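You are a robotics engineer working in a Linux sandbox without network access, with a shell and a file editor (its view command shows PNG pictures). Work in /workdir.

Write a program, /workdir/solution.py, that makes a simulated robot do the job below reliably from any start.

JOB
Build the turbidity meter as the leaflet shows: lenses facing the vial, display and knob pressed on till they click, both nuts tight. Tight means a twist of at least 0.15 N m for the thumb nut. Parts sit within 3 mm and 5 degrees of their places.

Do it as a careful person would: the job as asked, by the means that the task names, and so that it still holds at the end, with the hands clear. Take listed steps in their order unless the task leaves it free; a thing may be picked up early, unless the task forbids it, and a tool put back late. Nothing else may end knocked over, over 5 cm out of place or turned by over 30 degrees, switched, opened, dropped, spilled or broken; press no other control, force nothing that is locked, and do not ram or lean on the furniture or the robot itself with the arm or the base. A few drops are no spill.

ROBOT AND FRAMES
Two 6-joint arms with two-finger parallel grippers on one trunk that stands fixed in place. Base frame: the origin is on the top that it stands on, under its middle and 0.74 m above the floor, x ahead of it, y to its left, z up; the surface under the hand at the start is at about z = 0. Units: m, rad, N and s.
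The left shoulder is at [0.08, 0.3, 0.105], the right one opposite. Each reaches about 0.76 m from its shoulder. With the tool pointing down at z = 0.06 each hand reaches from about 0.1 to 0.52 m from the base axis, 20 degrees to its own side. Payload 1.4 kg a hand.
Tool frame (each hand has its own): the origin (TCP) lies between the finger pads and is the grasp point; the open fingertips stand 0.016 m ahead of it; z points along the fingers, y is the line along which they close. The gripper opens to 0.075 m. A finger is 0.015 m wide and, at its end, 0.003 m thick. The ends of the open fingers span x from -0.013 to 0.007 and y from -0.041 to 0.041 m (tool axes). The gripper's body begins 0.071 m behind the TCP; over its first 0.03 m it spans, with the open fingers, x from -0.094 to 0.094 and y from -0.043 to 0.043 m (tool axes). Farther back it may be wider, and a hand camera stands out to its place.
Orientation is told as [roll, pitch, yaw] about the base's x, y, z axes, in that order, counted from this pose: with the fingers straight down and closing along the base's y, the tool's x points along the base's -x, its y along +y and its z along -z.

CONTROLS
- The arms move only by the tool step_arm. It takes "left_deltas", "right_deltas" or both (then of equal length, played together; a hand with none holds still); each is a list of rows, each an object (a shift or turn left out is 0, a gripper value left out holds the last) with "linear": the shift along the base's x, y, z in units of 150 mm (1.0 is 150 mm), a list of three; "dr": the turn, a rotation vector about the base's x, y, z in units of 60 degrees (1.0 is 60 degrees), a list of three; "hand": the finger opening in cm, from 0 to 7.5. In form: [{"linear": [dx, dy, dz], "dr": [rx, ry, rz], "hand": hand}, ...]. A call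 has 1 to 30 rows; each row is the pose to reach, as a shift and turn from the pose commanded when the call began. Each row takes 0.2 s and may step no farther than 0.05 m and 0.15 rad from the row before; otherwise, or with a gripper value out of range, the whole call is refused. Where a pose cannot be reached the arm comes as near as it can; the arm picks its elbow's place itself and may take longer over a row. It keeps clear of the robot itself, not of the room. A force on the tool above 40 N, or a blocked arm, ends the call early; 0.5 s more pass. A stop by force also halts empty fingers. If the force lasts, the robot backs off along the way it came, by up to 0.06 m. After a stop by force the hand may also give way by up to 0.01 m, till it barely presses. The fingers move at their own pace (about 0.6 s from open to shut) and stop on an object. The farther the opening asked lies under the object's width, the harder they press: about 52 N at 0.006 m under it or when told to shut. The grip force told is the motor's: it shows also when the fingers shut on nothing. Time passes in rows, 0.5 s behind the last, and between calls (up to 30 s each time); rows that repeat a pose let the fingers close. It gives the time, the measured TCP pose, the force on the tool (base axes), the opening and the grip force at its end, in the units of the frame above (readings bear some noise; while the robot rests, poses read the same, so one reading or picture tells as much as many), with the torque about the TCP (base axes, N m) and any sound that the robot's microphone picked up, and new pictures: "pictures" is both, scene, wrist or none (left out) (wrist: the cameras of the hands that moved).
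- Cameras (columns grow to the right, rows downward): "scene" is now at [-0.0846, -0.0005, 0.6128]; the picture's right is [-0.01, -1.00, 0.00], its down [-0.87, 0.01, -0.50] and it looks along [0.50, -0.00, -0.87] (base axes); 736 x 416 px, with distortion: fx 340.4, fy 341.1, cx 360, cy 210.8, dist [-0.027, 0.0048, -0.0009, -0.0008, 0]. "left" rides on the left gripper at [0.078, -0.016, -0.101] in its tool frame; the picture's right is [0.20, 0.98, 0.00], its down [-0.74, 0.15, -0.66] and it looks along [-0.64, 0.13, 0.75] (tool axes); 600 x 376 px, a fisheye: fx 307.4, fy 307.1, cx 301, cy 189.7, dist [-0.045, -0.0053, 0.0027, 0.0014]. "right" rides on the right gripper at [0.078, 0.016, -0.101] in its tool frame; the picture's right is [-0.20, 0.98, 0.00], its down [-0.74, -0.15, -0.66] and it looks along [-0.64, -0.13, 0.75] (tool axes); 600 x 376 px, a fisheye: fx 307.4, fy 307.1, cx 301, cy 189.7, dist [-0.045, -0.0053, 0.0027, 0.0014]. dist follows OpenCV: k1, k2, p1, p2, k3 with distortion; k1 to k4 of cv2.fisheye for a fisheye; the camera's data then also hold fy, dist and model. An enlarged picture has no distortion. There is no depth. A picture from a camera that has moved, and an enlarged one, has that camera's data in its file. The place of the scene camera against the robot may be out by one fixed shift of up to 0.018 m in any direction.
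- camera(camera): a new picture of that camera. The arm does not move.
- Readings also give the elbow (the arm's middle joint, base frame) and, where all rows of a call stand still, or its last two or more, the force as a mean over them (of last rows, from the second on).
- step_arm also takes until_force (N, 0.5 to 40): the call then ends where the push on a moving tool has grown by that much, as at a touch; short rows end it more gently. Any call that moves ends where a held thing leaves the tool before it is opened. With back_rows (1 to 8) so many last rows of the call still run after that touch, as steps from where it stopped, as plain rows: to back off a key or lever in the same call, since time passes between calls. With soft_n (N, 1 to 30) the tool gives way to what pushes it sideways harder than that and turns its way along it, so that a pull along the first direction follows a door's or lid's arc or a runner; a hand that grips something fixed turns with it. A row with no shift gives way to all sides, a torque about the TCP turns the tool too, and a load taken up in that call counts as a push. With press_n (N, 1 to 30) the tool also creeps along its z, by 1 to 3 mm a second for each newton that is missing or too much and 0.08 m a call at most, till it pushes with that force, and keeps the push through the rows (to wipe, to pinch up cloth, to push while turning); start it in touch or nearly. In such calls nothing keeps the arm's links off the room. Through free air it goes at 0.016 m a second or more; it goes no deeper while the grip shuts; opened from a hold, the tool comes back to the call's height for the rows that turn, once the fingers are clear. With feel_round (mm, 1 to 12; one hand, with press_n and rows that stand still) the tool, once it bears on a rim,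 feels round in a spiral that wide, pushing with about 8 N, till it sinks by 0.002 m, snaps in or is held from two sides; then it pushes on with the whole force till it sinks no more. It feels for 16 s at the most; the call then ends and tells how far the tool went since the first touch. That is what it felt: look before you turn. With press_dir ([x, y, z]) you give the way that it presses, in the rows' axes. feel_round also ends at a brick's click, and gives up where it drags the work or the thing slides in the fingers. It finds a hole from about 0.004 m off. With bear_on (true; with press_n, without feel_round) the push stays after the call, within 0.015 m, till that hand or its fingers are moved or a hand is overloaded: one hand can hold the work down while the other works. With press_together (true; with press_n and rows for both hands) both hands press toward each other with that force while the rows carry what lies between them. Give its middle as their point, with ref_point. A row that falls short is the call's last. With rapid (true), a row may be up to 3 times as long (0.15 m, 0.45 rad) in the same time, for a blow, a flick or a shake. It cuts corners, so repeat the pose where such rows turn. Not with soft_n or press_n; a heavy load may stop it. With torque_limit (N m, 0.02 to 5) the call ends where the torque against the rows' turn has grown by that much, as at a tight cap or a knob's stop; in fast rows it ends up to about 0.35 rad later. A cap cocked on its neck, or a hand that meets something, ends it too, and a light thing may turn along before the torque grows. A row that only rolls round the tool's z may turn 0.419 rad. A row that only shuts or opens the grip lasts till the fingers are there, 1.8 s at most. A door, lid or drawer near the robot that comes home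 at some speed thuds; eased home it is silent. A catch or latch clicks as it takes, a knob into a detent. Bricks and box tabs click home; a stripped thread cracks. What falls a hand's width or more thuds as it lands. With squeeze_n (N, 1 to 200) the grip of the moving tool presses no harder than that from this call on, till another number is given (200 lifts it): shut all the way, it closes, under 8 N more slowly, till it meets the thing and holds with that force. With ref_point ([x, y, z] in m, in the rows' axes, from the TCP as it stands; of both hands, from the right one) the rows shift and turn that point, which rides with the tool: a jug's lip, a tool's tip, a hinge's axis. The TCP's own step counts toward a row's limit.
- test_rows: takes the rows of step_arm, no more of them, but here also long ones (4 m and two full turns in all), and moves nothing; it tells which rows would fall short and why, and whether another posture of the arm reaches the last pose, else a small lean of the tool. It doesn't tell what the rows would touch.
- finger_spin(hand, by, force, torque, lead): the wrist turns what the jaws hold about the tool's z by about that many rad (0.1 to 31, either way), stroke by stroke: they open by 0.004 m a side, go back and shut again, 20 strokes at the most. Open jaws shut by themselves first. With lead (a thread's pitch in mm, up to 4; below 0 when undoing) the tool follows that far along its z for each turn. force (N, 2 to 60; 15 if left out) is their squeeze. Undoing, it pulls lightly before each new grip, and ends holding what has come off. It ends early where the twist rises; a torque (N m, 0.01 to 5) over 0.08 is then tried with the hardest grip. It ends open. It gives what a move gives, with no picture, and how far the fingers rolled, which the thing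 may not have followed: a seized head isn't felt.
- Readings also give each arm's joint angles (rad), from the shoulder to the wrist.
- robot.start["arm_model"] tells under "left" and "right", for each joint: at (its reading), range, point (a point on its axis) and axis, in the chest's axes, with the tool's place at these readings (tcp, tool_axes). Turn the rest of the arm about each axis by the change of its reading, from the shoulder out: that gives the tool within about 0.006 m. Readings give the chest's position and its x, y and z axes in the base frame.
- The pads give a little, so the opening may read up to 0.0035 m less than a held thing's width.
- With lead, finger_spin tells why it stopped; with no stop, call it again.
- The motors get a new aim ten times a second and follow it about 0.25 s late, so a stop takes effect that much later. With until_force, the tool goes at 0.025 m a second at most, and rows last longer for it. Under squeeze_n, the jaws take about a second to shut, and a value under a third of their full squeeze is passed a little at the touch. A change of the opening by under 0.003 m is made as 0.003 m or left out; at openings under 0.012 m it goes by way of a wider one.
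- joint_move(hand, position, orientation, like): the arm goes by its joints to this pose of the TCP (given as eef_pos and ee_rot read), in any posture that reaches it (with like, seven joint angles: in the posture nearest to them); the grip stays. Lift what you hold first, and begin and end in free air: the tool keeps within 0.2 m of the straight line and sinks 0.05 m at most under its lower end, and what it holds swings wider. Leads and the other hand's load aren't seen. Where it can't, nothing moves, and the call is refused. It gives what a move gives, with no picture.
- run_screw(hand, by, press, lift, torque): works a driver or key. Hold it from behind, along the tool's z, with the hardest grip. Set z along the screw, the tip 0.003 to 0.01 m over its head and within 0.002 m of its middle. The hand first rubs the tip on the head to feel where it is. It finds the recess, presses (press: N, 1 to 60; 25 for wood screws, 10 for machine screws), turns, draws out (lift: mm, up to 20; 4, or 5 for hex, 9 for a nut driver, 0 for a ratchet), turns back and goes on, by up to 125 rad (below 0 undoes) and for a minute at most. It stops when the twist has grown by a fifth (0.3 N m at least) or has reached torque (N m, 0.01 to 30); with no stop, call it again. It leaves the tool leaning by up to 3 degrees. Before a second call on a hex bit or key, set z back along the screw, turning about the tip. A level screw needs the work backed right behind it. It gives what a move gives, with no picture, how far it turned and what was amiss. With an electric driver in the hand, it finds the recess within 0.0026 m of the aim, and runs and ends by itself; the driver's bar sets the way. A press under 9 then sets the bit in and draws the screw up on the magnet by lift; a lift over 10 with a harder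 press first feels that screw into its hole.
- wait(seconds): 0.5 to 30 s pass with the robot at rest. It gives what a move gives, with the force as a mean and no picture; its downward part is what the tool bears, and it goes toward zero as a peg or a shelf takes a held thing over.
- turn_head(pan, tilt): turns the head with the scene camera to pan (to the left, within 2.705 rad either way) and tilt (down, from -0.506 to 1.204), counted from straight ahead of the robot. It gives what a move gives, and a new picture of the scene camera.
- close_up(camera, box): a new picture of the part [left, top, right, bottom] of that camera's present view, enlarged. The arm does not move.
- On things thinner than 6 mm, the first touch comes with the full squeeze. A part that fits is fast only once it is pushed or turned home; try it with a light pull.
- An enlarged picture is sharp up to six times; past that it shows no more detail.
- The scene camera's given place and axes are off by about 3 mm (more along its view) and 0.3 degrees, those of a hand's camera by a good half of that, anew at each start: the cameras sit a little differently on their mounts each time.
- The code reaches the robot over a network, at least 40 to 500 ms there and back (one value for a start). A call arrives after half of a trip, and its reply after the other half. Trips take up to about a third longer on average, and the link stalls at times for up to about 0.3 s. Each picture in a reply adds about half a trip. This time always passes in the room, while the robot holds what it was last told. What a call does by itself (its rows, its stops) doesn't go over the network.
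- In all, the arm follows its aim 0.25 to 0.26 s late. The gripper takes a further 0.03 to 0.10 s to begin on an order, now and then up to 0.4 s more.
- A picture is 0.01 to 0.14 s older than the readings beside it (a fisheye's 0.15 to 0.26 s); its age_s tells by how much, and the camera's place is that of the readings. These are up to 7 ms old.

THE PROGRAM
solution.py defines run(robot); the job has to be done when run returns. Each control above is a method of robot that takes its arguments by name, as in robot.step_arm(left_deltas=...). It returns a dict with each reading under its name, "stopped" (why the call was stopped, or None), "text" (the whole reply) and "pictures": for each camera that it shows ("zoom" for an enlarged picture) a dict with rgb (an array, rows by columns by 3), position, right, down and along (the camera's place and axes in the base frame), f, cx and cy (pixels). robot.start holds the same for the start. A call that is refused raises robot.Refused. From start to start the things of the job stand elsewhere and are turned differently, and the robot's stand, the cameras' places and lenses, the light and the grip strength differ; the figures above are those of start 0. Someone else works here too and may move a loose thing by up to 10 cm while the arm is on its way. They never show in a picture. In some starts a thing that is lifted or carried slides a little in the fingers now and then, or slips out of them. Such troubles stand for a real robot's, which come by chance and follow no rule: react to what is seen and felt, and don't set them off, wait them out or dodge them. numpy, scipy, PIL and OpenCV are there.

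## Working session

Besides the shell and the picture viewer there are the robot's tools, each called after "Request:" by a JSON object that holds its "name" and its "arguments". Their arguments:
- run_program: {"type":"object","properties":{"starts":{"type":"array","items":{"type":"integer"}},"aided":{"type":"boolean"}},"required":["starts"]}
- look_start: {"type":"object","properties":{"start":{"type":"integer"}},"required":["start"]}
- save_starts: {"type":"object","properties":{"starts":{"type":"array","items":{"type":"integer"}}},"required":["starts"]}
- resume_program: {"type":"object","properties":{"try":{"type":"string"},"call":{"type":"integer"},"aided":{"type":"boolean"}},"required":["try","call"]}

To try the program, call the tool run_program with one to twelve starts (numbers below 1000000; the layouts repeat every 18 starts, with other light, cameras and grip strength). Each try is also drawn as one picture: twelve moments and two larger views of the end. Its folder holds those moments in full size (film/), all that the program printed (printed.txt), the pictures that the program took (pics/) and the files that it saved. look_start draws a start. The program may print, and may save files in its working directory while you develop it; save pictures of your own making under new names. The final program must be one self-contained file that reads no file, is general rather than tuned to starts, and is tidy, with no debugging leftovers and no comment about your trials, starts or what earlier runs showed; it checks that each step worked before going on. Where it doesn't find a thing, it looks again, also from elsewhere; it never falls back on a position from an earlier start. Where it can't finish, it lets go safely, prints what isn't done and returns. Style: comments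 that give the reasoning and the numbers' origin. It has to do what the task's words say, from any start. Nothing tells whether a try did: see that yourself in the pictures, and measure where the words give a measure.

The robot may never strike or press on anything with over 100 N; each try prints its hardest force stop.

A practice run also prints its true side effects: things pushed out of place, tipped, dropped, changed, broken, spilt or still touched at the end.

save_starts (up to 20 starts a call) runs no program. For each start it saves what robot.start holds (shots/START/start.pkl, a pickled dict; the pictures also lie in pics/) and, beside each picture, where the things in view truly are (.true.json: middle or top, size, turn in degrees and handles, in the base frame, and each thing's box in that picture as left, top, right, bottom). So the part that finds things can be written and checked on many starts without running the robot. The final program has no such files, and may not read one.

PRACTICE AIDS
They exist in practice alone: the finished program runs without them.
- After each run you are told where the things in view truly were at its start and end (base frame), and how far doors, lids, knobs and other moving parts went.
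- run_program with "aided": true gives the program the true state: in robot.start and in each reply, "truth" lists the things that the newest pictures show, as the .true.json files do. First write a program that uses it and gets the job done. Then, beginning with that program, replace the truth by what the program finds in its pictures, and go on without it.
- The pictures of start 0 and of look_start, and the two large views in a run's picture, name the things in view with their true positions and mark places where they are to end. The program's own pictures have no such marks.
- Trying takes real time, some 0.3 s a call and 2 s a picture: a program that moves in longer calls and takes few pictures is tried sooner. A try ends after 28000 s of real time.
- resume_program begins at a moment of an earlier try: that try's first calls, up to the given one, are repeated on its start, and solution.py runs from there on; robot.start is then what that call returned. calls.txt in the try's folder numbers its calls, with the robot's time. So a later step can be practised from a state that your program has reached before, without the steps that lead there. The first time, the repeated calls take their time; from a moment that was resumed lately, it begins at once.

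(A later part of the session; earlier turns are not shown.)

```bash
cd /workdir; cat src/a_geometry.py src/b_solids.py src/c_parts.py
```

```text
import itertools
import re

import cv2
import numpy as np
from scipy.ndimage import gaussian_filter
from scipy.spatial import ConvexHull
from scipy.spatial.transform import Rotation

cv2.setNumThreads(1)

# ----------------------------------------------------------------------------
# Geometry. Lengths are in mm and poses are 4 x 4 matrices. A small change of a
# pose is a 6-vector: a shift, and a turn about the pose's own origin, both in
# the parent's axes.
# ----------------------------------------------------------------------------

DEG = np.pi / 180
EYE = np.eye(4)
UP = np.array([0.0, 0.0, 1.0])


def pose(xyz=(0, 0, 0), turn=(0, 0, 0)):
    T = np.eye(4)
    T[:3, :3] = cv2.Rodrigues(np.array(turn, float))[0]
    T[:3, 3] = xyz
    return T


def upright(x=0.0, y=0.0, z=0.0, yaw=0.0):
    return pose((x, y, z), (0, 0, yaw))


def inverse(T):
    out = np.eye(4)
    out[:3, :3] = T[:3, :3].T
    out[:3, 3] = -T[:3, :3].T @ T[:3, 3]
    return out


def apply(T, points):
    return np.asarray(points, float) @ T[:3, :3].T + T[:3, 3]


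def changed(T, change):
    out = pose(T[:3, 3] + change[:3], change[3:])
    out[:3, :3] = out[:3, :3] @ T[:3, :3]
    return out


def difference(A, B):
    """The change that takes pose B to pose A."""
    turn = Rotation.from_matrix(A[:3, :3] @ B[:3, :3].T).as_rotvec()
    return np.r_[A[:3, 3] - B[:3, 3], turn]


def raised(T, height):
    return upright(z=height) @ T


def yaw_of(T):
    return np.arctan2(T[1, 0] - T[0, 1], T[0, 0] + T[1, 1])


def tilt_of(T):
    return np.arccos(np.clip(T[2, 2], -1, 1))


def wrap(angle):
    return (angle + np.pi) % (2 * np.pi) - np.pi


def norm(v):
    return np.linalg.norm(v, axis=-1)


def unit(v):
    return v / (norm(v)[..., None] + 1e-12)


def dot(a, b):
    return (a * b).sum(-1)


def skew(v):
    return np.array([[0, -v[2], v[1]], [v[2], 0, -v[0]], [-v[1], v[0], 0]])


def spread(shift, turn, axes=EYE):
    """Covariance of a pose from its deviations (mm, degrees) along the given axes."""
    S = np.kron(np.eye(2), axes[:3, :3]) * np.r_[np.ones(3) * shift, np.ones(3) * turn * DEG]
    return S @ S.T


def camera_pose(data):
    T = np.eye(4)
    axes = np.array([data['right'], data['down'], data['along']], float).T
    T[:3, :3] = Rotation.from_matrix(axes).as_matrix()
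    T[:3, 3] = 1000 * np.array(data['position'])
    return T


class Picture:
    """One picture with its lens; T is the camera's pose in the frame that is measured in."""

    def __init__(self, data, T):
        self.T = T
        self.rgb = np.asarray(data['rgb'])
        self.f = np.array([data['f'], data.get('fy', data['f'])])
        # Pixel centres lie half a pixel inside the picture's corner.
        self.centre = np.array([data['cx'], data['cy']]) - 0.5
        self.model = data.get('model')
        self.dist = data.get('dist')
        self.size = np.array(self.rgb.shape[1::-1])
        self.pyramid = {}

    @property
    def eye(self):
        return self.T[:3, 3]

    def project(self, points):
        q = (points - self.eye) @ self.T[:3, :3]
        if self.model == 'fisheye':
            r = norm(q[..., :2])[..., None] + 1e-9
            a = np.minimum(np.arctan2(r, q[..., 2:]), 1.5)
            x = q[..., :2] / r * a * np.polyval(np.r_[self.dist[::-1], 1], a * a)
        else:
            x = q[..., :2] / np.maximum(q[..., 2:], 1.0)
            if self.model:
                k1, k2, p1, p2 = self.dist[:4]
                r2 = np.minimum(dot(x, x), 4.0)[..., None]
                p = np.array([p2, p1])
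                x = x * (1 + k1 * r2 + k2 * r2 * r2 + 2 * dot(x, p)[..., None]) + r2 * p
        return x * self.f + self.centre

    def shows(self, pixels, margin=2):
        return np.all((pixels > margin) & (pixels < self.size - 1 - margin), -1)

    def pixel_size(self, point):
        return norm(point - self.eye) / self.f[0]

    def box_round(self, points, margin=4):
        """The close_up box that holds these points."""
        pixels = self.project(np.asarray(points))
        low = np.clip(pixels.min(0) - margin, 0, self.size - 20)
        high = np.clip(pixels.max(0) + margin, low + 20, self.size)
        return [int(v) for v in np.r_[low, high]]

    def colours(self, pixels, level=0):
        """Colours at these (rows, columns, 2) pixels, the picture halved `level` times."""
        if level not in self.pyramid:
            image = cv2.GaussianBlur(self.rgb.astype(np.float32), (0, 0), 0.7)
            for _ in range(level):
                image = cv2.pyrDown(image)
            self.pyramid[level] = image
        at = (pixels / 2 ** level).astype(np.float32)
        return cv2.remap(self.pyramid[level], at, None, cv2.INTER_LINEAR,
                         borderMode=cv2.BORDER_REPLICATE)


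# ----------------------------------------------------------------------------
# Solid models. A part is a few convex solids with holes. Rays cast at them tell
# which edges a camera sees and which colours to expect on either side.
# ----------------------------------------------------------------------------

DARK = 12.0  # added to grey levels before the logarithm, to keep grain in black parts small
TABLE = np.log(np.array([200.0, 162.0, 120.0]) + DARK)


class Solid:
    """`paint` is the colour of an upward face and of a wall, by a table of colour TABLE."""

    def __init__(self, paint, fillet=0.0, holes=(), traced=True):
        self.paint = np.log(np.array(paint, float) + DARK)
        self.fillet, self.holes, self.traced = fillet, holes, traced

    def hit(self, origin, rays):
        """Distance along each ray (inf for a miss) and the colour met there."""
        near, far, flat = self.span(origin, rays)
        colour = self.paint[1 - flat]
        for hole in self.holes:
            enter, leave, _ = hole.span(origin, rays)
            through = (enter - 0.05 <= near) & (near < leave)
            near = np.where(through, leave, near)
            colour[through] = hole.paint[1]
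        return np.where((near < far - 1e-3) & (near > 0), near, np.inf), colour


class Prism(Solid):
    """The convex hull of some corners."""

    def __init__(self, corners, paint, **more):
        super().__init__(paint, **more)
        self.corners = np.array(corners, float)
        planes = ConvexHull(self.corners).equations
        self.planes = planes[np.unique(planes.round(5), axis=0, return_index=True)[1]]

    def span(self, origin, rays):
        slope = rays @ self.planes[:, :3].T + 1e-12
        t = -(self.planes[:, :3] @ origin + self.planes[:, 3]) / slope
        enter = np.where(slope < 0, t, -np.inf)
        near, far = enter.max(1), np.where(slope > 0, t, np.inf).min(1)
        return np.where(near < far, near, np.inf), far, self.planes[enter.argmax(1), 2] > 0.7

    def distance(self, points):
        return (points @ self.planes[:, :3].T + self.planes[:, 3]).max(1)

    def edges(self, step):
        on = np.abs(self.corners @ self.planes[:, :3].T + self.planes[:, 3]) < 1e-3
        for i, j in itertools.combinations(range(len(self.corners)), 2):
            faces = self.planes[on[i] & on[j], :3]
            A, B = self.corners[i], self.corners[j]
            if len(faces) == 2 and norm(B - A) > 1.0:
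                n = max(1, round(norm(B - A) / step))
                # Corners are rounded, so the samples keep away from them.
                share = (np.arange(n) + 1) / (n + 1)
                yield A + np.outer(share, B - A), unit(B - A), faces[0], faces[1], self.fillet, 0


class Cylinder(Solid):
    """Stands on the origin of the frame T."""

    def __init__(self, T, radius, height, paint, **more):
        super().__init__(paint, **more)
        self.T, self.radius, self.height = T, radius, height
        self.corners = apply(T, [(radius * np.cos(a), radius * np.sin(a), z)
                                 for a in np.arange(8) * np.pi / 4 for z in (0, height)])

    def span(self, origin, rays):
        o, d = (origin - self.T[:3, 3]) @ self.T[:3, :3], rays @ self.T[:3, :3] + 1e-12
        a, b = dot(d[:, :2], d[:, :2]), d[:, :2] @ o[:2]
        square = b * b - a * (o[:2] @ o[:2] - self.radius ** 2)
        root = np.sqrt(np.maximum(square, 0))
        low, high = -o[2] / d[:, 2], (self.height - o[2]) / d[:, 2]
        cap, wall = np.minimum(low, high), (-b - root) / a
        near, far = np.maximum(cap, wall), np.minimum(np.maximum(low, high), (root - b) / a)
        return np.where((square > 0) & (near < far), near, np.inf), far, cap > wall

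    def distance(self, points):
        q = (points - self.T[:3, 3]) @ self.T[:3, :3]
        return np.maximum(norm(q[:, :2]) - self.radius, np.maximum(-q[:, 2], q[:, 2] - self.height))

    def edges(self, step):
        R = self.T[:3, :3]
        count = max(12, round(2 * np.pi * self.radius / step))
        angles = np.arange(count) * 2 * np.pi / count
        out = np.stack([np.cos(angles), np.sin(angles), 0 * angles], 1) @ R.T
        for z, side in ((self.height, 1), (0, -1)):
            rim = self.T[:3, 3] + z * R[:, 2] + self.radius * out
            yield rim, np.cross(R[:, 2], out), side * R[:, 2], out, self.fillet, 0
        # The wall is four upright edges, each rounded with the whole radius.
        n = int(self.height / step)
        axis = self.T[:3, 3] + np.outer((np.arange(n) + 1) / (n + 1) * self.height, R[:, 2])
        for i, j in itertools.product((1, -1), repeat=2):
            a, b = i * R[:, 0], j * R[:, 1]
            yield axis + self.radius * (a + b), R[:, 2], a, b, self.radius, 1


def box(x, y, length, width, z0, z1, paint, **more):
    corners = itertools.product((x - length / 2, x + length / 2),
                                (y - width / 2, y + width / 2), (z0, z1))
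    return Prism(list(corners), paint, **more)


def disc(x, y, diameter, z0, z1, paint, **more):
    return Cylinder(upright(x, y, z0), diameter / 2, z1 - z0, paint, **more)


class Shape:
    """The solids of one part, with points every `step` mm along their edges. A pale one, of
    glass or white and often in shade, may be lighter or darker than what lies behind it."""

    def __init__(self, solids, step, pale=False):
        self.solids, self.pale = solids, pale
        self.corners = np.vstack([s.corners for s in solids])
        self.low, self.high = self.corners.min(0), self.corners.max(0)
        self.middle = (self.low + self.high) / 2
        self.reach = norm(self.corners - self.middle).max() + 1
        rows = [np.hstack([np.broadcast_to(column, (len(edge[0]), np.shape(column)[-1]))
                           for column in edge[:4] + ([edge[4]], [edge[5]], [piece is not solid])])
                for solid in solids for piece in (solid, *solid.holes) if piece.traced
                for edge in piece.edges(step)]
        self.samples = np.vstack(rows) if rows else np.zeros((0, 15))

    def edges_from(self, eye):
        """Per sample: the sharp edge, where its rounding shows, its way, if it faces the eye, how
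        vague it is (on a rounded crease, the light decides where it appears), and if it is pale."""
        sharp, along, a, b = (self.samples[:, i:i + 3] for i in (0, 3, 6, 9))
        fillet, wall, hollow = self.samples[:, 12:13], *(self.samples[:, 13:].T > 0)
        core = sharp - fillet * (a + b)
        sight = eye - core
        sight -= dot(sight, along)[:, None] * along
        # The ray that grazes a rounding touches it a little toward the eye.
        graze = fillet / norm(sight)[:, None]
        sight = unit(sight)
        fa, fb = dot(a, sight)[:, None], dot(b, sight)[:, None]
        outline = fa * fb < 0
        normal = np.where(outline, unit(np.abs(fb) * a + np.abs(fa) * b) + graze * sight, a + b)
        shown = core + fillet * unit(normal)
        facing = outline[:, 0] | (~wall & (hollow | (fa[:, 0] > 0)))
        vague = np.where(outline, 0, 0.5 * fillet)[:, 0]
        return np.where(wall[:, None], shown, sharp), shown, along, facing, vague, np.full(len(a), self.pale)


def cast(things, eye, rays):
    """Distance and colour that each ray meets among (shape, pose) pairs; else the table's."""
    depth, colour = np.full(len(rays), np.inf), np.tile(TABLE, (len(rays), 1))
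    for shape, T in unpacked(things):
        origin, local = (eye - T[:3, 3]) @ T[:3, :3], rays @ T[:3, :3]
        to_middle = shape.middle - origin
        near = np.flatnonzero(to_middle @ to_middle - (local @ to_middle) ** 2 < shape.reach ** 2)
        for solid in shape.solids if len(near) else ():
            t, paint = solid.hit(origin, local[near])
            first = t < depth[near]
            depth[near[first]], colour[near[first]] = t[first], paint[first]
    return depth, colour


class Group:
    """Several (shape, pose) pairs that move as one; it serves wherever a Shape does."""

    def __init__(self, members):
        self.members = members
        self.corners = np.vstack([apply(T, shape.corners) for shape, T in members] or [np.zeros(3)])
        self.middle = (self.corners.min(0) + self.corners.max(0)) / 2
        self.reach = norm(self.corners - self.middle).max() + 1

    def edges_from(self, eye):
        parts = []
        for shape, T in self.members:
            sharp, shown, along, *rest = shape.edges_from(apply(inverse(T), eye))
            parts.append((apply(T, sharp), apply(T, shown), along @ T[:3, :3].T, *rest))
        return [np.concatenate(column) for column in zip(*parts)]


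def unpacked(things):
    for shape, T in things:
        if isinstance(shape, Group):
            yield from unpacked((member, T @ place) for member, place in shape.members)
        else:
            yield shape, T


def clearance(points, things, far=40.0):
    """The least distance from these points to the things, or `far` if that is less."""
    least = far
    for shape, T in unpacked(things):
        local = (points - T[:3, 3]) @ T[:3, :3]
        local = local[np.all((local > shape.low - least) & (local < shape.high + least), 1)]
        if len(local):
            least = max(0.0, min(least, *(solid.distance(local).min() for solid in shape.solids)))
    return least


# ----------------------------------------------------------------------------
# The meter's parts, measured in close-ups. Each stands on its origin, with its
# axes as they lie in the finished meter (front: -y).
# ----------------------------------------------------------------------------

BLACK = ((64, 59, 57), (44, 38, 33))
PIT = ((18, 16, 14),) * 2
WHITE = ((250, 234, 215), (180, 156, 134))
RED = ((215, 70, 58), (166, 60, 45))
GREEN = ((73, 150, 85), (58, 100, 50))
BLUE = ((64, 110, 180), (58, 74, 115))
GREY = ((160, 150, 148), (100, 92, 88))
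STEEL = ((165, 148, 130), (110, 102, 90))
BRASS = ((167, 116, 33), (150, 95, 30))
ORANGE = ((245, 126, 46), (180, 95, 45))
GOLD = ((235, 190, 65),) * 2
NAVY = ((70, 88, 140), (62, 64, 92))


def mark(x, y, length, width, z, paint):
    return box(x, y, length, width, z, z + 0.05, paint)


def chassis_solids():
    def rim(x, length, width, wall, top, paint):
        return box(x, 0, length + 2 * wall, width + 2 * wall, 12, top, paint, fillet=0.5,
                   holes=[box(x, 0, length, width, 12, top, paint)])
    return [box(0, 0, 204, 60, 0, 12, GREY, fillet=1.0), box(0, -30, 100, 0.1, 2, 11, (BLACK[1],) * 2),
            rim(-48, 59, 47, 2, 16.5, GREY), rim(18, 61, 45, 2, 16.5, GREY),
            rim(68, 25.2, 43.2, 1.8, 19.2, BLACK),
            *(mark(68, y, 8, 5, 12, GOLD) for y in (-12, 12)),
            *(disc(x, 0, 6, 12, 64, STEEL, fillet=1.2) for x in (-91, 91))]


def block_solids():
    holes = [disc(0, -6, 26.6, 3, 19, PIT), box(0, 15.03, 21.15, 9.1, 3, 19, PIT),
             *(box(x, -6, 9.1, 21.15, 3, 19, PIT) for x in (-21.07, 21.07))]
    return [box(0, 0, 58, 46, 0, 19, BLACK, fillet=0.55, holes=holes),
            mark(-21.07, -19.9, 7.33, 4.12, 19, RED), mark(21.07, -19.9, 7.33, 4.12, 19, GREEN),
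            mark(-15.65, 15.02, 7.23, 7.23, 19, BLUE)]


def card_solids(paint, glass):
    face = pose((0, -4.05, 22.9), (np.pi / 2, 0, 0))
    arrow = [(x, y, z) for x, y in ((-4.1, 2.27), (4.1, 2.27), (0, -3.33)) for z in (33, 33.05)]
    return [box(0, 0, 20, 8.1, 0, 33, paint, fillet=1.55), Prism(arrow, WHITE),
            Cylinder(face, 7.03, 0.05, ((200, 175, 152),) * 2), Cylinder(face, 4.2, 0.1, (glass,) * 2)]


def board_solids():
    return [box(0, 0, 60, 44, 0, 7, ((215, 200, 178), (190, 172, 158)), fillet=0.7),
            mark(0, 0, 58.5, 42.5, 7, ((42, 94, 54),) * 2),
            box(-10, 0, 30, 14, 7, 19.7, BLACK, fillet=0.5),
            box(-10, 0, 22, 1, 19.7, 26, BRASS, traced=False),
            box(19.5, 0, 13, 13, 7, 17.5, (STEEL[0], (28, 72, 35)), fillet=0.3),
            disc(19.5, 0, 9.1, 17.5, 39.5, STEEL), disc(19.5, 0, 6, 39.5, 49, STEEL, fillet=1.0),
            box(-15, 14.5, 9.8, 6.9, 7, 9.5, BLACK), box(-14, -14.5, 15.8, 6.8, 7, 9.5, BLACK),
            disc(18, -14, 6, 7, 14.6, NAVY)]


def display_solids():
    return [box(0, 0, 33.8, 29.8, 0, 6.8, BLACK, fillet=0.5), box(0, 0, 34, 30, 6.8, 14, NAVY, fillet=0.95),
            mark(0, 3.48, 31.1, 20.1, 14, ((191, 196, 150),) * 2), mark(0, -11.05, 26.15, 4.17, 14, GOLD)]


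def cover_solids():
    cut = (WHITE[1], (130, 115, 100))
    holes = [disc(-91, 0, 7.7, 36, 39, cut), disc(91, 0, 7.7, 36, 39, cut), disc(37.5, 0, 11.15, 36, 39, cut),
             box(8, 0, 35, 31, 36, 39, cut), disc(-48, -6, 26.7, 36, 39, cut)]
    return [box(0, 0, 204, 60, 36, 39, WHITE, fillet=1.0, holes=holes),
            box(0, 0, 204, 60, 0, 36, ((90, 72, 52), WHITE[1]), fillet=1.0),
            disc(-48, -6, 33, 39, 46, BLACK, fillet=0.5, holes=[disc(-48, -6, 27.5, 39, 46, (BLACK[1],) * 2)]),
            box(0, -30, 198, 0.1, 24, 30, NAVY)]


def nut_solids():
    return [disc(0, 0, 23.9, 7.8, 18, BRASS, fillet=0.4, holes=[disc(0, 0, 6.6, 7.8, 18, ((55, 27, 2),) * 2)]),
            disc(0, 0, 15, 0, 7.8, BRASS, traced=False)]


SHAPES = {
    'chassis': Shape(chassis_solids(), 3),
    'block': Shape(block_solids(), 1.5),
    'lamp': Shape(card_solids(RED, (207, 180, 125)), 1.2),
    'beam': Shape(card_solids(GREEN, (80, 64, 48)), 1.2),
    'scatter': Shape(card_solids(BLUE, (80, 64, 48)), 1.2),
    'board': Shape(board_solids(), 1.5),
    'battery': Shape([box(0, 0, 24, 42, 0, 22, ORANGE, fillet=1.4)], 1.5),
    'display': Shape(display_solids(), 1.5),
    'cover': Shape(cover_solids(), 3, pale=True),
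    'nut': Shape(nut_solids(), 1),
    'knob': Shape([disc(0, 0, 18.9, 0, 17, BLACK, fillet=1.6), disc(0, 0, 12.85, 17, 17.05, RED)], 1),
    'vial': Shape([disc(0, 0, 24.2, 0, 51, ((164, 135, 101),) * 2),
                   disc(0, 0, 24.8, 51, 62, ((233, 219, 204), (212, 186, 162)), fillet=0.7)], 1.2, pale=True),
    'hood': Shape([disc(0, 0, 40, 0, 34, BLACK, fillet=1.5)], 1.5),
}
PIN = Shape([disc(0, 0, 6, -16, 0, STEEL, fillet=1.1)], 0.6)  # the end of a stud or of the knob's shaft
# An A3 sheet on a stand, leaning back along its x; the origin is the middle of its foot.
LEAFLET = Shape([Prism([(x, y, z) for x, z in ((0, 0), (140, 265), (193, 0)) for y in (-210, 210)],
                       ((225, 210, 195),) * 2)], 6)


class Seat:
    """Where a part belongs: its `places` on the `carrier`. On its way down it meets a tight fit at
    each of the heights `gates` over them; from the height `free` on it clears everything. Left
    alone, it comes to rest at the height `rest`."""

    def __init__(self, carrier, places, gates, free=0, rest=0):
        self.carrier, self.places, self.gates, self.rest = carrier, places, gates, rest
        self.free = max(gates[0], free)


SEATS = {
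    'block': Seat('chassis', [upright(-48, 0, 12)], [4.5]),
    'lamp': Seat('block', [upright(-21.07, -6, 3, np.pi / 2)], [16]),
    'beam': Seat('block', [upright(21.07, -6, 3, -np.pi / 2)], [16]),
    'scatter': Seat('block', [upright(0, 15.03, 3)], [16]),
    'battery': Seat('chassis', [upright(68, 0, 12), upright(68, 0, 12, np.pi)], [7.2]),
    'board': Seat('chassis', [upright(18, 0, 12)], [4.5]),
    'display': Seat('board', [upright(-10, 0, 19.7)], [6.3], rest=1.5),
    'cover': Seat('chassis', [upright(0, 0, 12)], [16], free=52),
    'nut': Seat('chassis', [upright(-91, 0, 51), upright(91, 0, 51)], [13], rest=6),
    'vial': Seat('block', [upright(0, -6, 3)], [43, 16]),
    'knob': Seat('board', [upright(19.5, 0, 40)], [9], rest=3),
    'hood': Seat('cover', [upright(-48, -6, 39)], [7], free=26),
}
# The leaflet's steps 2 to 9; step 1 is the bare chassis.
STEPS = ('block', 'lamp', 'beam', 'scatter', 'battery', 'board', 'display', 'cover', 'nut', 'nut',
         'vial', 'knob', 'hood')
ROUND = ('nut', 'knob', 'vial', 'hood')
CLICKING = ('display', 'knob')


def finger_shape(side):
    """A finger whose pad lies in the plane y = 0 of the tool; rows are z, front, back, pad, two widths."""
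    sections = [[(x, side * y, z) for x, y in ((front, pad), (back, pad), (front, thick), (back, thin))]
                for z, front, back, pad, thick, thin in (
                    (16, 4.1, -3.7, 0.3, 2.2, 2.2), (13, 6.9, -6.8, 0.3, 2.6, 2.6),
                    (2, 6.9, -16.7, 0.3, 4.5, 3.3), (-16, 6.9, -30.3, 0.8, 8.0, 3.8),
                    (-56, 6.9, -71, 2.8, 25.2, 5.8))]
    paint = ((62, 52, 48),) * 2
    return Shape([Prism(sum(sections[:4], []), paint), Prism(sum(sections[3:], []), paint)], 1.5)


FINGERS = {side: finger_shape(side) for side in (1, -1)}


def fingers_at(opening):
    return Group([(shape, upright(y=side * opening / 2)) for side, shape in FINGERS.items()])
```

```bash
cd /workdir; cat src/d_fitting.py src/e_arms.py
```

```text
# ----------------------------------------------------------------------------
# Fitting a model's edges to pictures.
# ----------------------------------------------------------------------------

class Edges:
    """The edge points of a shape that one picture should show, and the colour step at each."""

    def __init__(self, picture, shape, T, others, grain, most=260):
        self.picture, self.middle = picture, shape.middle
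        sharp, shown, along, facing, vague, pale = shape.edges_from(apply(inverse(T), picture.eye))
        keep = np.flatnonzero(facing & picture.shows(picture.project(apply(T, shown))))
        keep = keep[thinned(len(keep), 2 * most)]
        sight = apply(T, sharp[keep]) - picture.eye
        across = unit(np.cross(sight, along[keep] @ T[:3, :3].T))
        aside = max(0.3, 0.6 * grain) * across
        rays = unit(np.vstack([sight, sight + aside, sight - aside]))
        depth, colour = cast([(shape, T), *others], picture.eye, rays)
        depth, colour = depth.reshape(3, -1), colour.reshape(3, -1, 3)
        step = colour[1] - colour[2]
        # Seen: nothing stands before it, on at least one side. Steps under 15 % are no use.
        clear = depth > norm(sight) - 0.7
        seen = np.flatnonzero((clear[0] | (clear[1] & clear[2])) & ((norm(step) > 0.25) | pale[keep]))
        seen = seen[thinned(len(seen), most)]
        self.index = keep[seen]
        self.points, self.vague, self.pale, step = shown[self.index], vague[self.index], pale[self.index], step[seen]
        # Shade and shine change brightness more than hue, so brightness counts half.
        self.way = unit(step - 0.5 * step.mean(1, keepdims=True))
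        self.size = np.where(self.pale, 0.35, np.minimum(dot(step, self.way), 1.5))
        placed, along = apply(T, self.points), along[self.index] @ T[:3, :3].T
        self.pixels = picture.project(placed)
        self.along = unit(picture.project(placed + 0.1 * along) - self.pixels)
        self.normal = self.along[:, ::-1] * [1, -1]
        side = dot(picture.project(placed + 0.1 * across[seen]) - self.pixels, self.normal)
        self.normal *= np.sign(side)[:, None]

    def along_way(self, steps):
        """How much of these (points, places, 3) colour steps is of the expected sort."""
        return np.where(self.pale[:, None], norm(steps), dot(steps, self.way[:, None]))

    def trace(self, level, reach):
        """Find the peaks of the expected colour step within `reach` pixels across each edge."""
        self.scale = 2 ** level
        across = np.arange(-reach - 2, reach + 3) * self.scale
        line = self.pixels[:, None] + across[:, None] * self.normal[:, None]
        profile = sum(self.picture.colours(line + k * self.scale * self.along[:, None], level)
                      for k in (-1.5, 0, 1.5)) / 3
        slope = self.along_way((profile[:, 2:] - profile[:, :-2]) / (profile.mean(1, keepdims=True) + DARK))
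        left, mid, right = slope[:, :-2], slope[:, 1:-1], slope[:, 2:]
        peak = (mid >= left) & (mid > right) & (mid > FAINTEST) & self.picture.shows(line[:, 2:-2], 0)
        shift = 0.5 * (right - left) / np.maximum(2 * mid - left - right, 1e-6)
        self.peaks = across[2:-2] + np.clip(shift, -0.5, 0.5) * self.scale
        # A step counts fully from about a third of the expected size on.
        self.strength = peak * np.tanh(mid / (0.2 * self.size)[:, None])

    def match(self, T, width, swell=0.0):
        """Per point: the way to the likeliest peak, its weight, and the effect on it of the pose
        and of the share by which the shape swells."""
        outward = (self.points - self.middle) @ T[:3, :3].T
        placed = apply(T, self.points) + swell * outward
        pixels = self.picture.project(placed)
        gap = self.peaks - dot(pixels - self.pixels, self.normal)[:, None]
        weight = self.strength * np.exp(-0.5 * (gap / width[:, None]) ** 2)
        best = (np.arange(len(gap)), weight.argmax(1))
        slope = np.stack([dot(self.picture.project(placed + 0.1 * axis) - pixels, self.normal) / 0.1
                          for axis in np.eye(3)], 1)
        return gap[best], weight[best], np.c_[slope, np.cross(placed - T[:3, 3], slope), dot(slope, outward)]


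FAINTEST = 0.035  # a step of the logarithm over two pixels that stands clear of the grain


def thinned(count, most):
    return np.linspace(0, count - 1, min(count, most)).round().astype(int)


def level_for(picture, point, grain):
    """How often to halve a picture so that a pixel at that point covers about `grain` mm."""
    return int(np.clip(np.round(np.log2(grain / picture.pixel_size(point))), 0, 4))


class Fit:
    """A fitted pose, its covariance, and the share of edges found."""

    def __init__(self, T, covariance, quality, count):
        self.T, self.covariance = T, covariance
        self.quality, self.count = quality, count


def refine(pictures, shape, start, prior, covariance, others=(), grains=(1.0, 0.4, 0.15)):
    """Draw a shape's edges onto the pictures' edges, from coarse to fine."""
    # Blur and glare make a thing look a tenth of a millimetre larger or smaller. So its size is
    # an unknown, too; else a small part would seem to tell its distance too well.
    T, swell, belief = start, 0.0, np.pad(np.linalg.inv(covariance), (0, 1))
    belief[6, 6] = (0.001 + 0.1 / shape.reach) ** -2
    for grain in grains:
        middle, sets = apply(T, shape.middle), []
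        for picture in pictures:
            level = level_for(picture, middle, grain)
            size = picture.pixel_size(middle)
            edges = Edges(picture, shape, T, others, size * 2 ** level)
            if len(edges.points):
                edges.trace(level, 5)
                # Flutes and roundings leave edges 0.12 mm off the model, however sharp the picture.
                edges.noise = np.maximum(0.5 * edges.scale, np.hypot(0.12, edges.vague) / size)
                sets.append(edges)
        count = sum(len(edges.points) for edges in sets)
        if count < 12:
            return Fit(start, covariance, 0.0, count)
        for width in (5.0, 3.5, 2.5, 2.0):
            information, pull, found = np.zeros((7, 7)), np.zeros(7), 0.0
            for edges in sets:
                gap, weight, J = edges.match(T, width * edges.noise, swell)
                found += weight.sum()
                # Neighbours err alike: a picture counts as 25 independent points at most.
                weight = weight * min(1.0, 25 / len(gap)) / edges.noise ** 2
                information += J.T @ (J * weight[:, None])
                pull += J.T @ (weight * gap)
            step = np.linalg.solve(information + belief, pull + belief @ np.r_[difference(prior, T), -swell])
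            T, swell = changed(T, step[:6]), swell + step[6]
    return Fit(T, np.linalg.inv(information + belief)[:6, :6], found / count, count)


def sweep(picture, shape, T, others, grain, reach, axes):
    """Score all shifts of up to `reach` mm along two axes; returns the best few (score, pose)."""
    middle = apply(T, shape.middle)
    level = level_for(picture, middle, grain)
    grain = picture.pixel_size(middle) * 2 ** level
    edges = Edges(picture, shape, T, others, grain, most=120)
    if len(edges.points) < 12:
        return []
    ticks = np.arange(-int(reach / grain / 1.4), int(reach / grain / 1.4) + 1) * grain * 1.4
    shifts = (ticks[:, None, None] * axes[0] + ticks[:, None] * axes[1]).reshape(-1, 3)
    placed = apply(T, edges.points)
    moves = np.stack([(picture.project(placed + 5 * axis) - picture.project(placed - 5 * axis)) / 10
                      for axis in np.eye(3)], 1)
    pixels = edges.pixels[:, None] + shifts @ moves
    across = 1.2 * 2 ** level * edges.normal[:, None]
    ratio = (picture.colours(pixels + across, level) + DARK) / (
        picture.colours(pixels - across, level) + DARK)
    step = edges.along_way(np.log(ratio))
    score = np.tanh(np.maximum(step, 0) / (0.3 * edges.size)[:, None]).mean(0)
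    grid = score.reshape(len(ticks), -1).astype(np.float32)
    tops = np.flatnonzero(grid >= cv2.dilate(grid, np.ones((3, 3))))
    return [(score[i], changed(T, np.r_[shifts[i], 0, 0, 0]))
            for i in tops[np.argsort(-score[tops])[:3]]]


def locate(pictures, shape, prior, covariance, others=(), reach=0.0, yaws=(0.0,), up=UP):
    """Search `reach` mm round the prior, across `up`, at these turns; then refine the best."""
    grain = float(np.clip(shape.reach / 30, 0.5, 1.3))
    first = unit(np.cross(up, np.eye(3)[np.argmin(np.abs(up))]))
    starts = [found for yaw in yaws if reach for found in sweep(
        pictures[0], shape, changed(prior, np.r_[0, 0, 0, yaw * up]), others, grain, reach,
        (first, np.cross(up, first)))]
    starts.sort(key=lambda found: -found[0])
    starts = [T for score, T in starts[:3] if score > 0.8 * starts[0][0]] or [prior]
    fits = [refine(pictures, shape, T, prior, covariance, others, (grain, grain / 2)) for T in starts]
    best = max(fits, key=lambda fit: fit.quality)
    return refine(pictures, shape, best.T, prior, covariance, others, (0.25, 0.12))


# ----------------------------------------------------------------------------
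# The arms. Joints: swing, shoulder, elbow, wrist pitch, wrist lean, roll. The
# lengths and ranges are those of robot.start["arm_model"].
# ----------------------------------------------------------------------------

SIDES = {'left': 1, 'right': -1}
DOWN = pose(turn=(0, np.pi, 0))  # the tool's axes with the fingers straight down
UPPER_ARM, FOREARM, CRANK, WRIST = 264.0, np.hypot(245, 60), np.arctan2(60, 245), 74.0
WRIST_IN_TOOL = np.array([-44.0, 0.0, -166.3])
# The ranges, less 0.04 rad or more: the command lies that far from the reading at most.
LOWEST = np.array([-2.5, -0.75, 0.3, -1.45, -1.45, -2.0])
HIGHEST = np.array([2.5, 1.9, 2.7, 1.49, 1.45, 2.0])


def shoulder(side):
    return np.array([60.0, 300.0 * SIDES[side], 105.0])


def forward(side, q):
    swing, lift, elbow, pitch, lean, roll = q
    slope = lift + elbow - np.pi / 2
    tip = slope + pitch - np.pi / 2
    r = 20 + UPPER_ARM * np.sin(lift) + FOREARM * np.cos(slope - CRANK) - WRIST * np.sin(tip)
    z = UPPER_ARM * np.cos(lift) - FOREARM * np.sin(slope - CRANK) - WRIST * np.cos(tip)
    return (upright(*shoulder(side), swing) @ pose((r, 0, z), (0, tip, 0)) @ pose(turn=(lean, 0, 0))
            @ upright(yaw=roll) @ DOWN @ pose(-WRIST_IN_TOOL))


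def joints_for(side, T):
    """Out of reach, the arm comes out stretched, which no range allows."""
    x, y, z = apply(T, WRIST_IN_TOOL) - shoulder(side)
    swing = np.arctan2(y, x)
    M = upright(yaw=-swing) @ T @ DOWN
    tip = np.arctan2(M[0, 2], M[2, 2])
    r, z = np.hypot(x, y) - 20 + WRIST * np.sin(tip), z + WRIST * np.cos(tip)
    d = np.hypot(r, z)
    lift = np.arctan2(r, z) - np.arccos(np.clip(
        (UPPER_ARM ** 2 + d * d - FOREARM ** 2) / (2 * UPPER_ARM * d), -1, 1))
    slope = np.arctan2(UPPER_ARM * np.cos(lift) - z, r - UPPER_ARM * np.sin(lift)) + CRANK
    return np.array([swing, lift, slope + np.pi / 2 - lift, tip - slope + np.pi / 2,
                     -np.arcsin(np.clip(M[1, 2], -1, 1)), np.arctan2(M[1, 0], M[1, 1])])


def leeway(q):
    return min((q - LOWEST).min(), (HIGHEST - q).min())


class Belief:
    """One Kalman filter over both arms' errors and the places of the things on the table."""

    def __init__(self):
        self.x, self.P = np.zeros(0), np.zeros((0, 0))

    def add(self, mean, deviation):
        """New unknowns; returns where they stand in the state."""
        count = len(self.x)
        self.x = np.r_[self.x, mean]
        self.P = np.pad(self.P, (0, len(mean)))
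        index = np.arange(count, len(self.x))
        self.reset(index, mean, deviation)
        return index

    def reset(self, index, mean, deviation):
        self.x[index] = mean
        self.P[index] = self.P[:, index] = 0
        self.P[index, index] = np.square(deviation)

    def loosen(self, index, covariance):
        self.P[np.ix_(index, index)] += covariance

    def update(self, H, S, change, covariance):
        """H x, believed with covariance S, turns out changed by so much, with this covariance."""
        gain = self.P @ H.T @ np.linalg.inv(S)
        self.x += gain @ change
        self.P -= gain @ (S - covariance) @ gain.T
        self.P = (self.P + self.P.T) / 2


# An arm's errors, as (mean, deviation): six joint offsets (the wrist's make up the "2 to 6
# degrees"), sag of shoulder and elbow per 300 mm of lever, lean of the base, a fixed shift,
# and last what none of these explains at the present pose: play in the gears, mostly.
ERRORS = np.array([(0, 0.5), (0, 0.6), (0, 0.6), (0, 4), (0, 2.5), (0, 2.5), (-0.25, 0.3), (-0.7, 0.5),
                   (0, 0.3), (-0.55, 0.5), *[(0, 25)] * 3, *[(0, 0.9)] * 3, *[(0, 0.25)] * 3])
ERRORS[[*range(10), 16, 17, 18]] *= DEG


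class Eye:
    """A camera that rides on a frame, its `tool`, whose true pose the filter holds."""

    held = None

    def photo(self, points=None):
        """A picture placed in the tool's frame: the whole view, or a close-up round these points."""
        if points is None:
            data = self.link.call('camera', camera=self.side)['pictures'][self.side]
        else:
            box = self.lens.box_round(points)
            data = self.link.call('close_up', camera=self.side, box=box)['pictures']['zoom']
        return Picture(data, self.lens.T)


class Head(Eye):
    """The scene camera, which stays turned to the table. It may be out by 18 mm and 0.3 degrees."""

    side, fingers = 'scene', Group([])

    def __init__(self, link, belief):
        self.link, self.belief = link, belief
        data = link.call('turn_head', pan=0, tilt=1.05)['pictures']['scene']
        self.mount = pose(camera_pose(data)[:3, 3])
        self.lens = Picture(data, inverse(self.mount) @ camera_pose(data))
        self.index = belief.add(np.zeros(6), np.repeat([9, 0.35 * DEG], 3))

    @property
    def tool(self):
        return changed(self.mount, self.belief.x[self.index])

    def sensitivity(self):
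        return np.eye(len(self.belief.x))[self.index]


class Arm(Eye):
    """One arm with its hand camera. Poses are true ones unless they are called read."""

    def __init__(self, link, belief, side):
        self.link, self.belief, self.side = link, belief, side
        self.index = belief.add(*ERRORS.T)
        self.held = self.grasp = self.grip = self.aim = None
        # The errors' shifts cancel at the pose that the arm starts in, to a few millimetres.
        H = self.sensitivity()[:3]
        S = H @ belief.P @ H.T + 16 * np.eye(3)
        belief.update(H, S, (self.read - self.tool)[:3, 3], 0 * S)
        # The camera's place on its mount is found from the fingers that it sees.
        data = link.robot.start['pictures'][side]
        self.lens = Picture(data, inverse(self.read) @ camera_pose(data))
        fit = refine([self.lens], self.fingers, EYE, EYE, spread(3, 0.1), grains=(1.6, 1.6, 0.8, 0.4, 0.4))
        self.lens.T = inverse(fit.T) @ self.lens.T

    def reading(self, name):
        return self.link.last[f'{self.side}_{name}']

    @property
    def read(self):
        turn = Rotation.from_euler('xyz', self.reading('ee_rot')).as_rotvec()
        return pose(1000 * np.array(self.reading('eef_pos')), turn) @ DOWN

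    @property
    def joints(self):
        return joints_for(self.side, self.read)

    @property
    def tool(self):
        return self.true_pose(self.joints, self.belief.x[self.index])

    @property
    def opening(self):
        return 1000 * self.reading('gripper_width')

    @property
    def fingers(self):
        return fingers_at(self.opening)

    def bends(self, q, errors):
        """How far the true joints lie from these readings."""
        lever = np.cos(q[0]), np.sin(q[0]), 0
        reach = (forward(self.side, q)[:3, 3] - shoulder(self.side)) @ lever - 20
        bend = errors[:6].copy()
        bend[1:3] -= errors[6:8] * [reach, reach - UPPER_ARM * np.sin(q[1])] / 300
        return bend

    def footing(self, errors):
        base = shoulder(self.side)
        return pose(base + errors[10:13], (*errors[8:10], 0)) @ pose(-base)

    def true_pose(self, q, errors):
        T = self.footing(errors) @ forward(self.side, q + self.bends(q, errors))
        return changed(T, errors[13:])

    def joints_at(self, T):
        """The joint readings at which the tool truly has this pose."""
        errors = self.belief.x[self.index]
        q = joints_for(self.side, inverse(self.footing(errors)) @ changed(T, -errors[13:]))
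        return q - self.bends(q - errors[:6], errors)

    def sensitivity(self):
        """How the tool's true pose depends on the filter's state."""
        H, q, errors = np.zeros((6, len(self.belief.x))), self.joints, self.belief.x[self.index]
        T = self.true_pose(q, errors)
        for column, step in zip(self.index, 1e-5 * np.eye(len(errors))):
            H[:, column] = difference(self.true_pose(q, errors + step), T) / 1e-5
        return H

    def command(self, name, **arguments):
        """Any control that moves this arm. What play there was is forgotten with the way gone."""
        before = self.read
        reply = self.link.call(name, **arguments)
        way = difference(self.read, before)
        kept = np.exp(-(norm(way[:3]) + 150 * norm(way[3:]) + 6) / 120)
        local, belief = self.index[13:], self.belief
        belief.x[local] *= kept
        belief.P[local] *= kept
        belief.P[:, local] *= kept
        belief.loosen(local, np.diag(ERRORS[13:, 1] ** 2 * (1 - kept ** 2)))
        return reply

    @property
    def origin(self):
        """The pose that a call's rows count from. In free air the reading stands for it, which
        makes up for sag; but a hand that bears on something lags behind the pose that it aims at."""
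        return self.read if self.aim is None else self.aim

    def rows(self, path, opening=None):
        steps = [difference(T, self.origin) for T in path]
        hand = {} if opening is None else {'hand': float(opening) / 10}
        return [{'linear': (step[:3] / 150).tolist(), 'dr': (step[3:] / (60 * DEG)).tolist(), **hand}
                for step in steps]

    def play(self, path, opening=None, bearing=False, **options):
        """Run through these read poses, one a row; returns why it was stopped, or None."""
        reply = self.command('step_arm', **{f'{self.side}_deltas': self.rows(path, opening)}, **options)
        self.aim = path[-1] if bearing and not reply['stopped'] else None
        return reply['stopped']

    def go(self, *poses, stride=12, **options):
        """Short straight moves through these poses, with a pause at each."""
        path = [self.origin]
        for T in poses:
            path += straight(path[-1], forward(self.side, self.joints_at(T)), stride)
            path += path[-1:]
        return self.play(path[1:], **options)

    def set_fingers(self, opening, **options):
        return self.play([self.origin], opening, bearing=self.aim is not None, **options)


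def straight(A, B, stride):
    """Poses from A (left out) to B, at most `stride` mm and 0.14 rad apart."""
    way = difference(B, A)
    count = int(max(norm(way[:3]) / stride, norm(way[3:]) / 0.14)) + 1
    return [changed(A, way * (i + 1) / count) for i in range(count)]


class Link:
    """The robot, its newest readings, and whether a catch has been heard."""

    def __init__(self, robot):
        self.robot, self.last, self.clicked = robot, robot.start, False

    def call(self, name, **arguments):
        reply = getattr(self.robot, name)(**arguments)
        if 'left_eef_pos' in reply:
            self.last = reply
            self.clicked |= bool(re.search('heard:.*(snap|click)', reply['text']))
        return reply
```

```bash
cd /workdir; cat src/fa_bench.py src/fb_colours.py
```

```text
# ----------------------------------------------------------------------------
# The things on the table, and measuring them with a hand camera.
# ----------------------------------------------------------------------------

HIDDEN = ('block', 'lamp', 'beam', 'scatter', 'battery')  # under the cover
SURE = 0.5  # the share of a model's edges that a true match shows at the least


class Thing:
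    """A part. The filter holds its x, y and yaw; `rest` is how it stands or lies there."""

    def __init__(self, belief, kind, chassis):
        self.belief, self.kind, self.shape, self.chassis = belief, kind, SHAPES[kind], chassis
        self.index = belief.add(np.zeros(3), np.ones(3))
        self.rest, self.lost = EYE, True
        self.seat = None  # once it is built in: its pose in the chassis

    def put(self, T, shift=1.5, turn=3.0):
        yaw, self.seat, self.lost = yaw_of(T), None, False
        self.belief.reset(self.index, (*T[:2, 3], yaw), (shift, shift, turn * DEG))
        self.rest = inverse(upright(*T[:2, 3], 0, yaw)) @ T

    def loosen(self, shift, turn):
        self.belief.loosen(self.index, np.diag([shift, shift, turn * DEG]) ** 2)

    @property
    def T(self):
        if self.seat is not None:
            return self.chassis.T @ self.seat
        x, y, yaw = self.belief.x[self.index]
        return upright(x, y, 0, yaw) @ self.rest


class Bench:
    """All that is known of the table."""

    def __init__(self, robot):
        self.link, self.belief = Link(robot), Belief()
        self.arms = [Arm(self.link, self.belief, side) for side in SIDES]
        self.head = Head(self.link, self.belief)
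        self.chassis = Thing(self.belief, 'chassis', None)
        self.things = [self.chassis] + [Thing(self.belief, kind, self.chassis) for kind in STEPS]
        self.clutter = []

    def first(self, kind):
        return next(thing for thing in self.things if thing.kind == kind)

    @property
    def loose(self):
        held = [arm.held for arm in self.arms]
        return [thing for thing in self.things if thing.seat is None and not thing.lost and thing not in held]

    @property
    def built(self):
        return [thing for thing in self.things if thing.seat is not None]

    def members(self, thing):
        """The chassis comes with all that is built into it."""
        return [thing] + (self.built if thing is self.chassis else [])

    def model(self, thing):
        if thing is not self.chassis:
            return thing.shape
        covered = self.first('cover').seat is not None
        return Group([(thing.shape, EYE)] + [(part.shape, part.seat) for part in self.built
                                             if not (covered and part.kind in HIDDEN)])

    def standing(self, without=()):
        return [(thing.shape, thing.T) for thing in self.loose + self.built if thing not in without]

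    def scene(self, eye, without=()):
        """What this camera may see, in its tool's frame."""
        back = inverse(eye.tool)
        things = [(shape, back @ T) for shape, T in self.standing(without)] + [(eye.fingers, EYE)]
        if eye.held not in (None, *without):
            things.append((eye.held.shape, eye.grip))
        return things

    def expect(self, eye, thing):
        """A thing's pose in the tool's frame, how that depends on the state, and its covariance."""
        tool, T = eye.tool, thing.T
        H = -eye.sensitivity()
        H[:3] -= skew(T[:3, 3] - tool[:3, 3]) @ H[3:]
        H[[0, 1, 5], thing.index] = 1
        H = np.kron(np.eye(2), tool[:3, :3].T) @ H
        # The models themselves are good to a tenth of a millimetre.
        return inverse(tool) @ T, H, H @ self.belief.P @ H.T + spread(0.12, 0.12)

    def fit(self, eye, pictures, thing, reach=45):
        """Fit a thing's edges, searching as far round its believed pose as that is in doubt."""
        prior, _, S = self.expect(eye, thing)
        doubt, turn = np.sqrt(np.diag(S)[:3].max()), np.sqrt(S[5, 5])
        shape = self.model(thing)
        step = 3 / shape.reach
        count = 0 if thing.kind in ROUND else min(6, int(2.5 * turn / step + 0.5))
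        return locate(pictures, shape, prior, S, self.scene(eye, self.members(thing)),
                      min(reach, 3 * doubt + 2), step * np.arange(-count, count + 1), up=eye.tool[2, :3])

    def learn(self, eye, thing, fit, least=SURE):
        """Take a fit into the filter if it can be believed. Returns if it was."""
        prior, H, S = self.expect(eye, thing)
        change = difference(fit.T, prior)
        # 30 is far out in the tail of the chi-square with six degrees of freedom.
        if fit.quality < least or fit.count < 30 or change @ np.linalg.solve(S + spread(1, 0.7), change) > 30:
            return False
        # The filter is linear, so a large change is trusted to some percent only.
        rough = np.linalg.inv(fit.covariance + spread(0.03 * norm(change[:3]), 0.03 * norm(change[3:]) / DEG))
        self.belief.update(H, S, change, np.linalg.inv(rough + 1e-3 * np.linalg.inv(S)))
        return True

    def observe(self, eye, pictures, thing, least=SURE):
        return self.learn(eye, thing, self.fit(eye, pictures, thing), least)

    def fit_either_way(self, eye, picture, thing, reach=45):
        """Most parts look much the same after half a turn, so both ways are tried. The thing is left
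        turned the better way; returns that fit."""
        fit, rest = self.fit(eye, [picture], thing, reach), thing.rest
        if thing.kind in ROUND + ('battery',):
            return fit
        thing.rest = rest @ upright(yaw=np.pi)
        other = self.fit(eye, [picture], thing, reach)
        say('   WAYS', thing.kind, round(fit.quality, 2), round(other.quality, 2))
        if other.quality > fit.quality + 0.02:
            return other
        thing.rest = rest
        return fit

    def in_view(self, arm, thing):
        """The size in pixels of what the camera shows of a thing, or 0."""
        corners = apply(inverse(arm.tool) @ thing.T, thing.shape.corners)
        shown = arm.lens.shows(arm.lens.project(corners), 10).mean()
        distance = norm(corners.mean(0) - arm.lens.eye)
        size = thing.shape.reach * arm.lens.f[0] / distance
        return size * shown if shown > 0.6 and distance < 420 else 0

    def look_round(self, arm, most=6):
        """Learn the arm's errors from the largest things in its whole view."""
        picture = arm.photo()
        things = [thing for thing in self.loose if thing.kind != 'vial' and self.in_view(arm, thing) > 12]
        things.sort(key=lambda thing: -self.in_view(arm, thing))
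        return sum(self.observe(arm, [picture], thing, 0.6) for thing in things[:most])

    def measure_grip(self, arm, pictures, least=SURE):
        """Measure how the held part sits in the fingers. Returns if it was found there.

        Between flat pads it can only slide along them and pitch about the line that joins them.
        """
        shape, scene = arm.held.shape, self.scene(arm, [arm.held])
        kept = locate(pictures, shape, arm.grip, spread([0.6, 0.4, 0.5], [0.5, 0.8, 0.7]), scene)
        slid = locate(pictures, shape, arm.grip, spread([8, 0.4, 8], [0.7, 12, 1]), scene, 14,
                      np.arange(-20, 21, 5) * DEG, np.array([0.0, 1.0, 0.0]))
        fit = slid if slid.quality > kept.quality + 0.05 else kept
        if fit.quality > least:
            arm.grip = fit.T
        return fit.quality > least


# ----------------------------------------------------------------------------
# Searching the table by colour. This gives the rough places from which edges
# are fitted.
# ----------------------------------------------------------------------------

# Brightness and two hues, from logarithms of red, green and blue. Shade changes brightness, so
# that counts half.
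TONES = np.array([unit(np.ones(3)) / 2, unit(np.array([1.0, 0, -1])), unit(np.array([-1.0, 2, -1]))])


def lattice(centre, half, step):
    """A square of points on a level plane."""
    ticks = np.arange(-int(half / step), int(half / step) + 1) * step
    return centre + np.stack(np.broadcast_arrays(ticks[:, None], ticks, 0.0), -1)


class Chart:
    """A camera's whole view, and the colour that the bare table has at each place in it."""

    def __init__(self, eye, centre):
        self.eye, self.picture = eye, eye.photo()
        pixels = self.pixels(self.picture, lattice(centre, 200, 10))
        table = np.median(np.log(self.picture.colours(pixels)[self.picture.shows(pixels)] + DARK), 0)
        logs = np.log(self.picture.rgb[::4, ::4].astype(np.float32) + DARK)
        # The light varies over the table; a blur over the pixels that look like wood follows it.
        for width in (0.15, 0.1, 0.07):
            weight = np.exp(-0.5 * (norm((logs - table) @ TONES.T)[..., None] / width) ** 2)
            total, share = (cv2.GaussianBlur(image, (0, 0), 7) for image in (weight * logs, weight))
            table = (total + 1e-3 * table) / (share[..., None] + 1e-3)
        self.table = table.astype(np.float32)

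    def pixels(self, picture, points):
        return picture.project(apply(inverse(self.eye.tool), points))

    def tones(self, picture, points, step):
        """How the picture differs from bare table at a lattice of points; zero outside it."""
        pixels = self.pixels(picture, points)
        level = level_for(picture, apply(inverse(self.eye.tool), points.mean((0, 1))), 0.7 * step)
        table = cv2.remap(self.table, (self.pixels(self.picture, points) / 4).astype(np.float32), None,
                          cv2.INTER_LINEAR, borderMode=cv2.BORDER_REPLICATE)
        tones = (np.log(picture.colours(pixels, level) + DARK) - table) @ TONES.T
        return (tones * picture.shows(pixels, 0)[..., None]).astype(np.float32)

    def matches(self, picture, shape, poses, reach, step):
        """Slide a shape up to `reach` mm from these poses, which share their place, and compare
        its looks with the picture. Returns (likeness, pose) at each peak; 1 is a perfect match."""
        middle, origin = poses[0][:3, 3] + shape.middle * UP, apply(self.eye.tool, picture.eye)
        slant = norm((middle - origin)[:2]) / abs((middle - origin)[2])
        half = (int((shape.reach + min(slant, 2) * middle[2] * 0.6) / step) + 3) * step
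        points = lattice(middle, half + step / 2, step)
        rays = unit(points.reshape(-1, 3) - origin)
        seen = self.tones(picture, lattice(middle, half + reach + step / 2, step), step)
        scores = []
        for T in poses:
            depth, colour = cast([(shape, T)], origin, rays)
            looks = cv2.GaussianBlur(((colour - TABLE) @ TONES.T).reshape(points.shape).astype(np.float32),
                                     (0, 0), 0.6)
            # A rim of table counts in, so that a patch of a larger thing matches badly.
            window = cv2.dilate((depth < np.inf).reshape(points.shape[:2]).astype(np.float32), np.ones((5, 5)))
            scores.append(2 * cv2.matchTemplate(seen, looks, cv2.TM_CCORR) / (
                cv2.matchTemplate(dot(seen, seen), window, cv2.TM_CCORR) + (looks ** 2).sum() + 1e-6))
        best, which = np.max(scores, 0), np.argmax(scores, 0)
        shifts = lattice(0, len(best) / 2 * step, step)
        peaks = np.argwhere(best >= cv2.dilate(best, np.ones((5, 5))))
        return [(best[i, j], pose(shifts[i, j]) @ poses[which[i, j]]) for i, j in peaks]

    def guesses(self, shape):
        """Where on the table the whole view might show a shape, the likeliest first."""
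        origin, step = apply(self.eye.tool, self.picture.eye), float(np.clip(shape.reach / 9, 2, 6))
        # Within cells of this size the line of sight turns by 9 degrees at most.
        size, found = 0.3 * origin[2], []
        for x, y in itertools.product(np.arange(size / 2, 560, size), np.arange(size / 2 - 560, 560, size)):
            centre = np.array([x, y, 0])
            if norm(centre - origin) < 1.8 * origin[2] and self.picture.shows(self.pixels(self.picture, centre), -40):
                found += self.matches(self.picture, shape, turns_of(shape, centre, step), size / 2 + step, step)
        found.sort(key=lambda match: -match[0])
        for i, (likeness, T) in enumerate(found[:100]):
            if all(norm(T[:2, 3] - other[:2, 3]) > 12 + shape.reach / 2 for _, other in found[:i]):
                yield likeness, T


def turns_of(shape, place, step):
    """Poses of a shape at one place, so many that its ends move by two steps from one to the next."""
    count = 1 if any(shape is SHAPES[kind] for kind in ROUND) else int(np.pi * shape.reach / step) + 1
    return [upright(*place[:2], 0, yaw) for yaw in np.arange(count) * 2 * np.pi / count]
```

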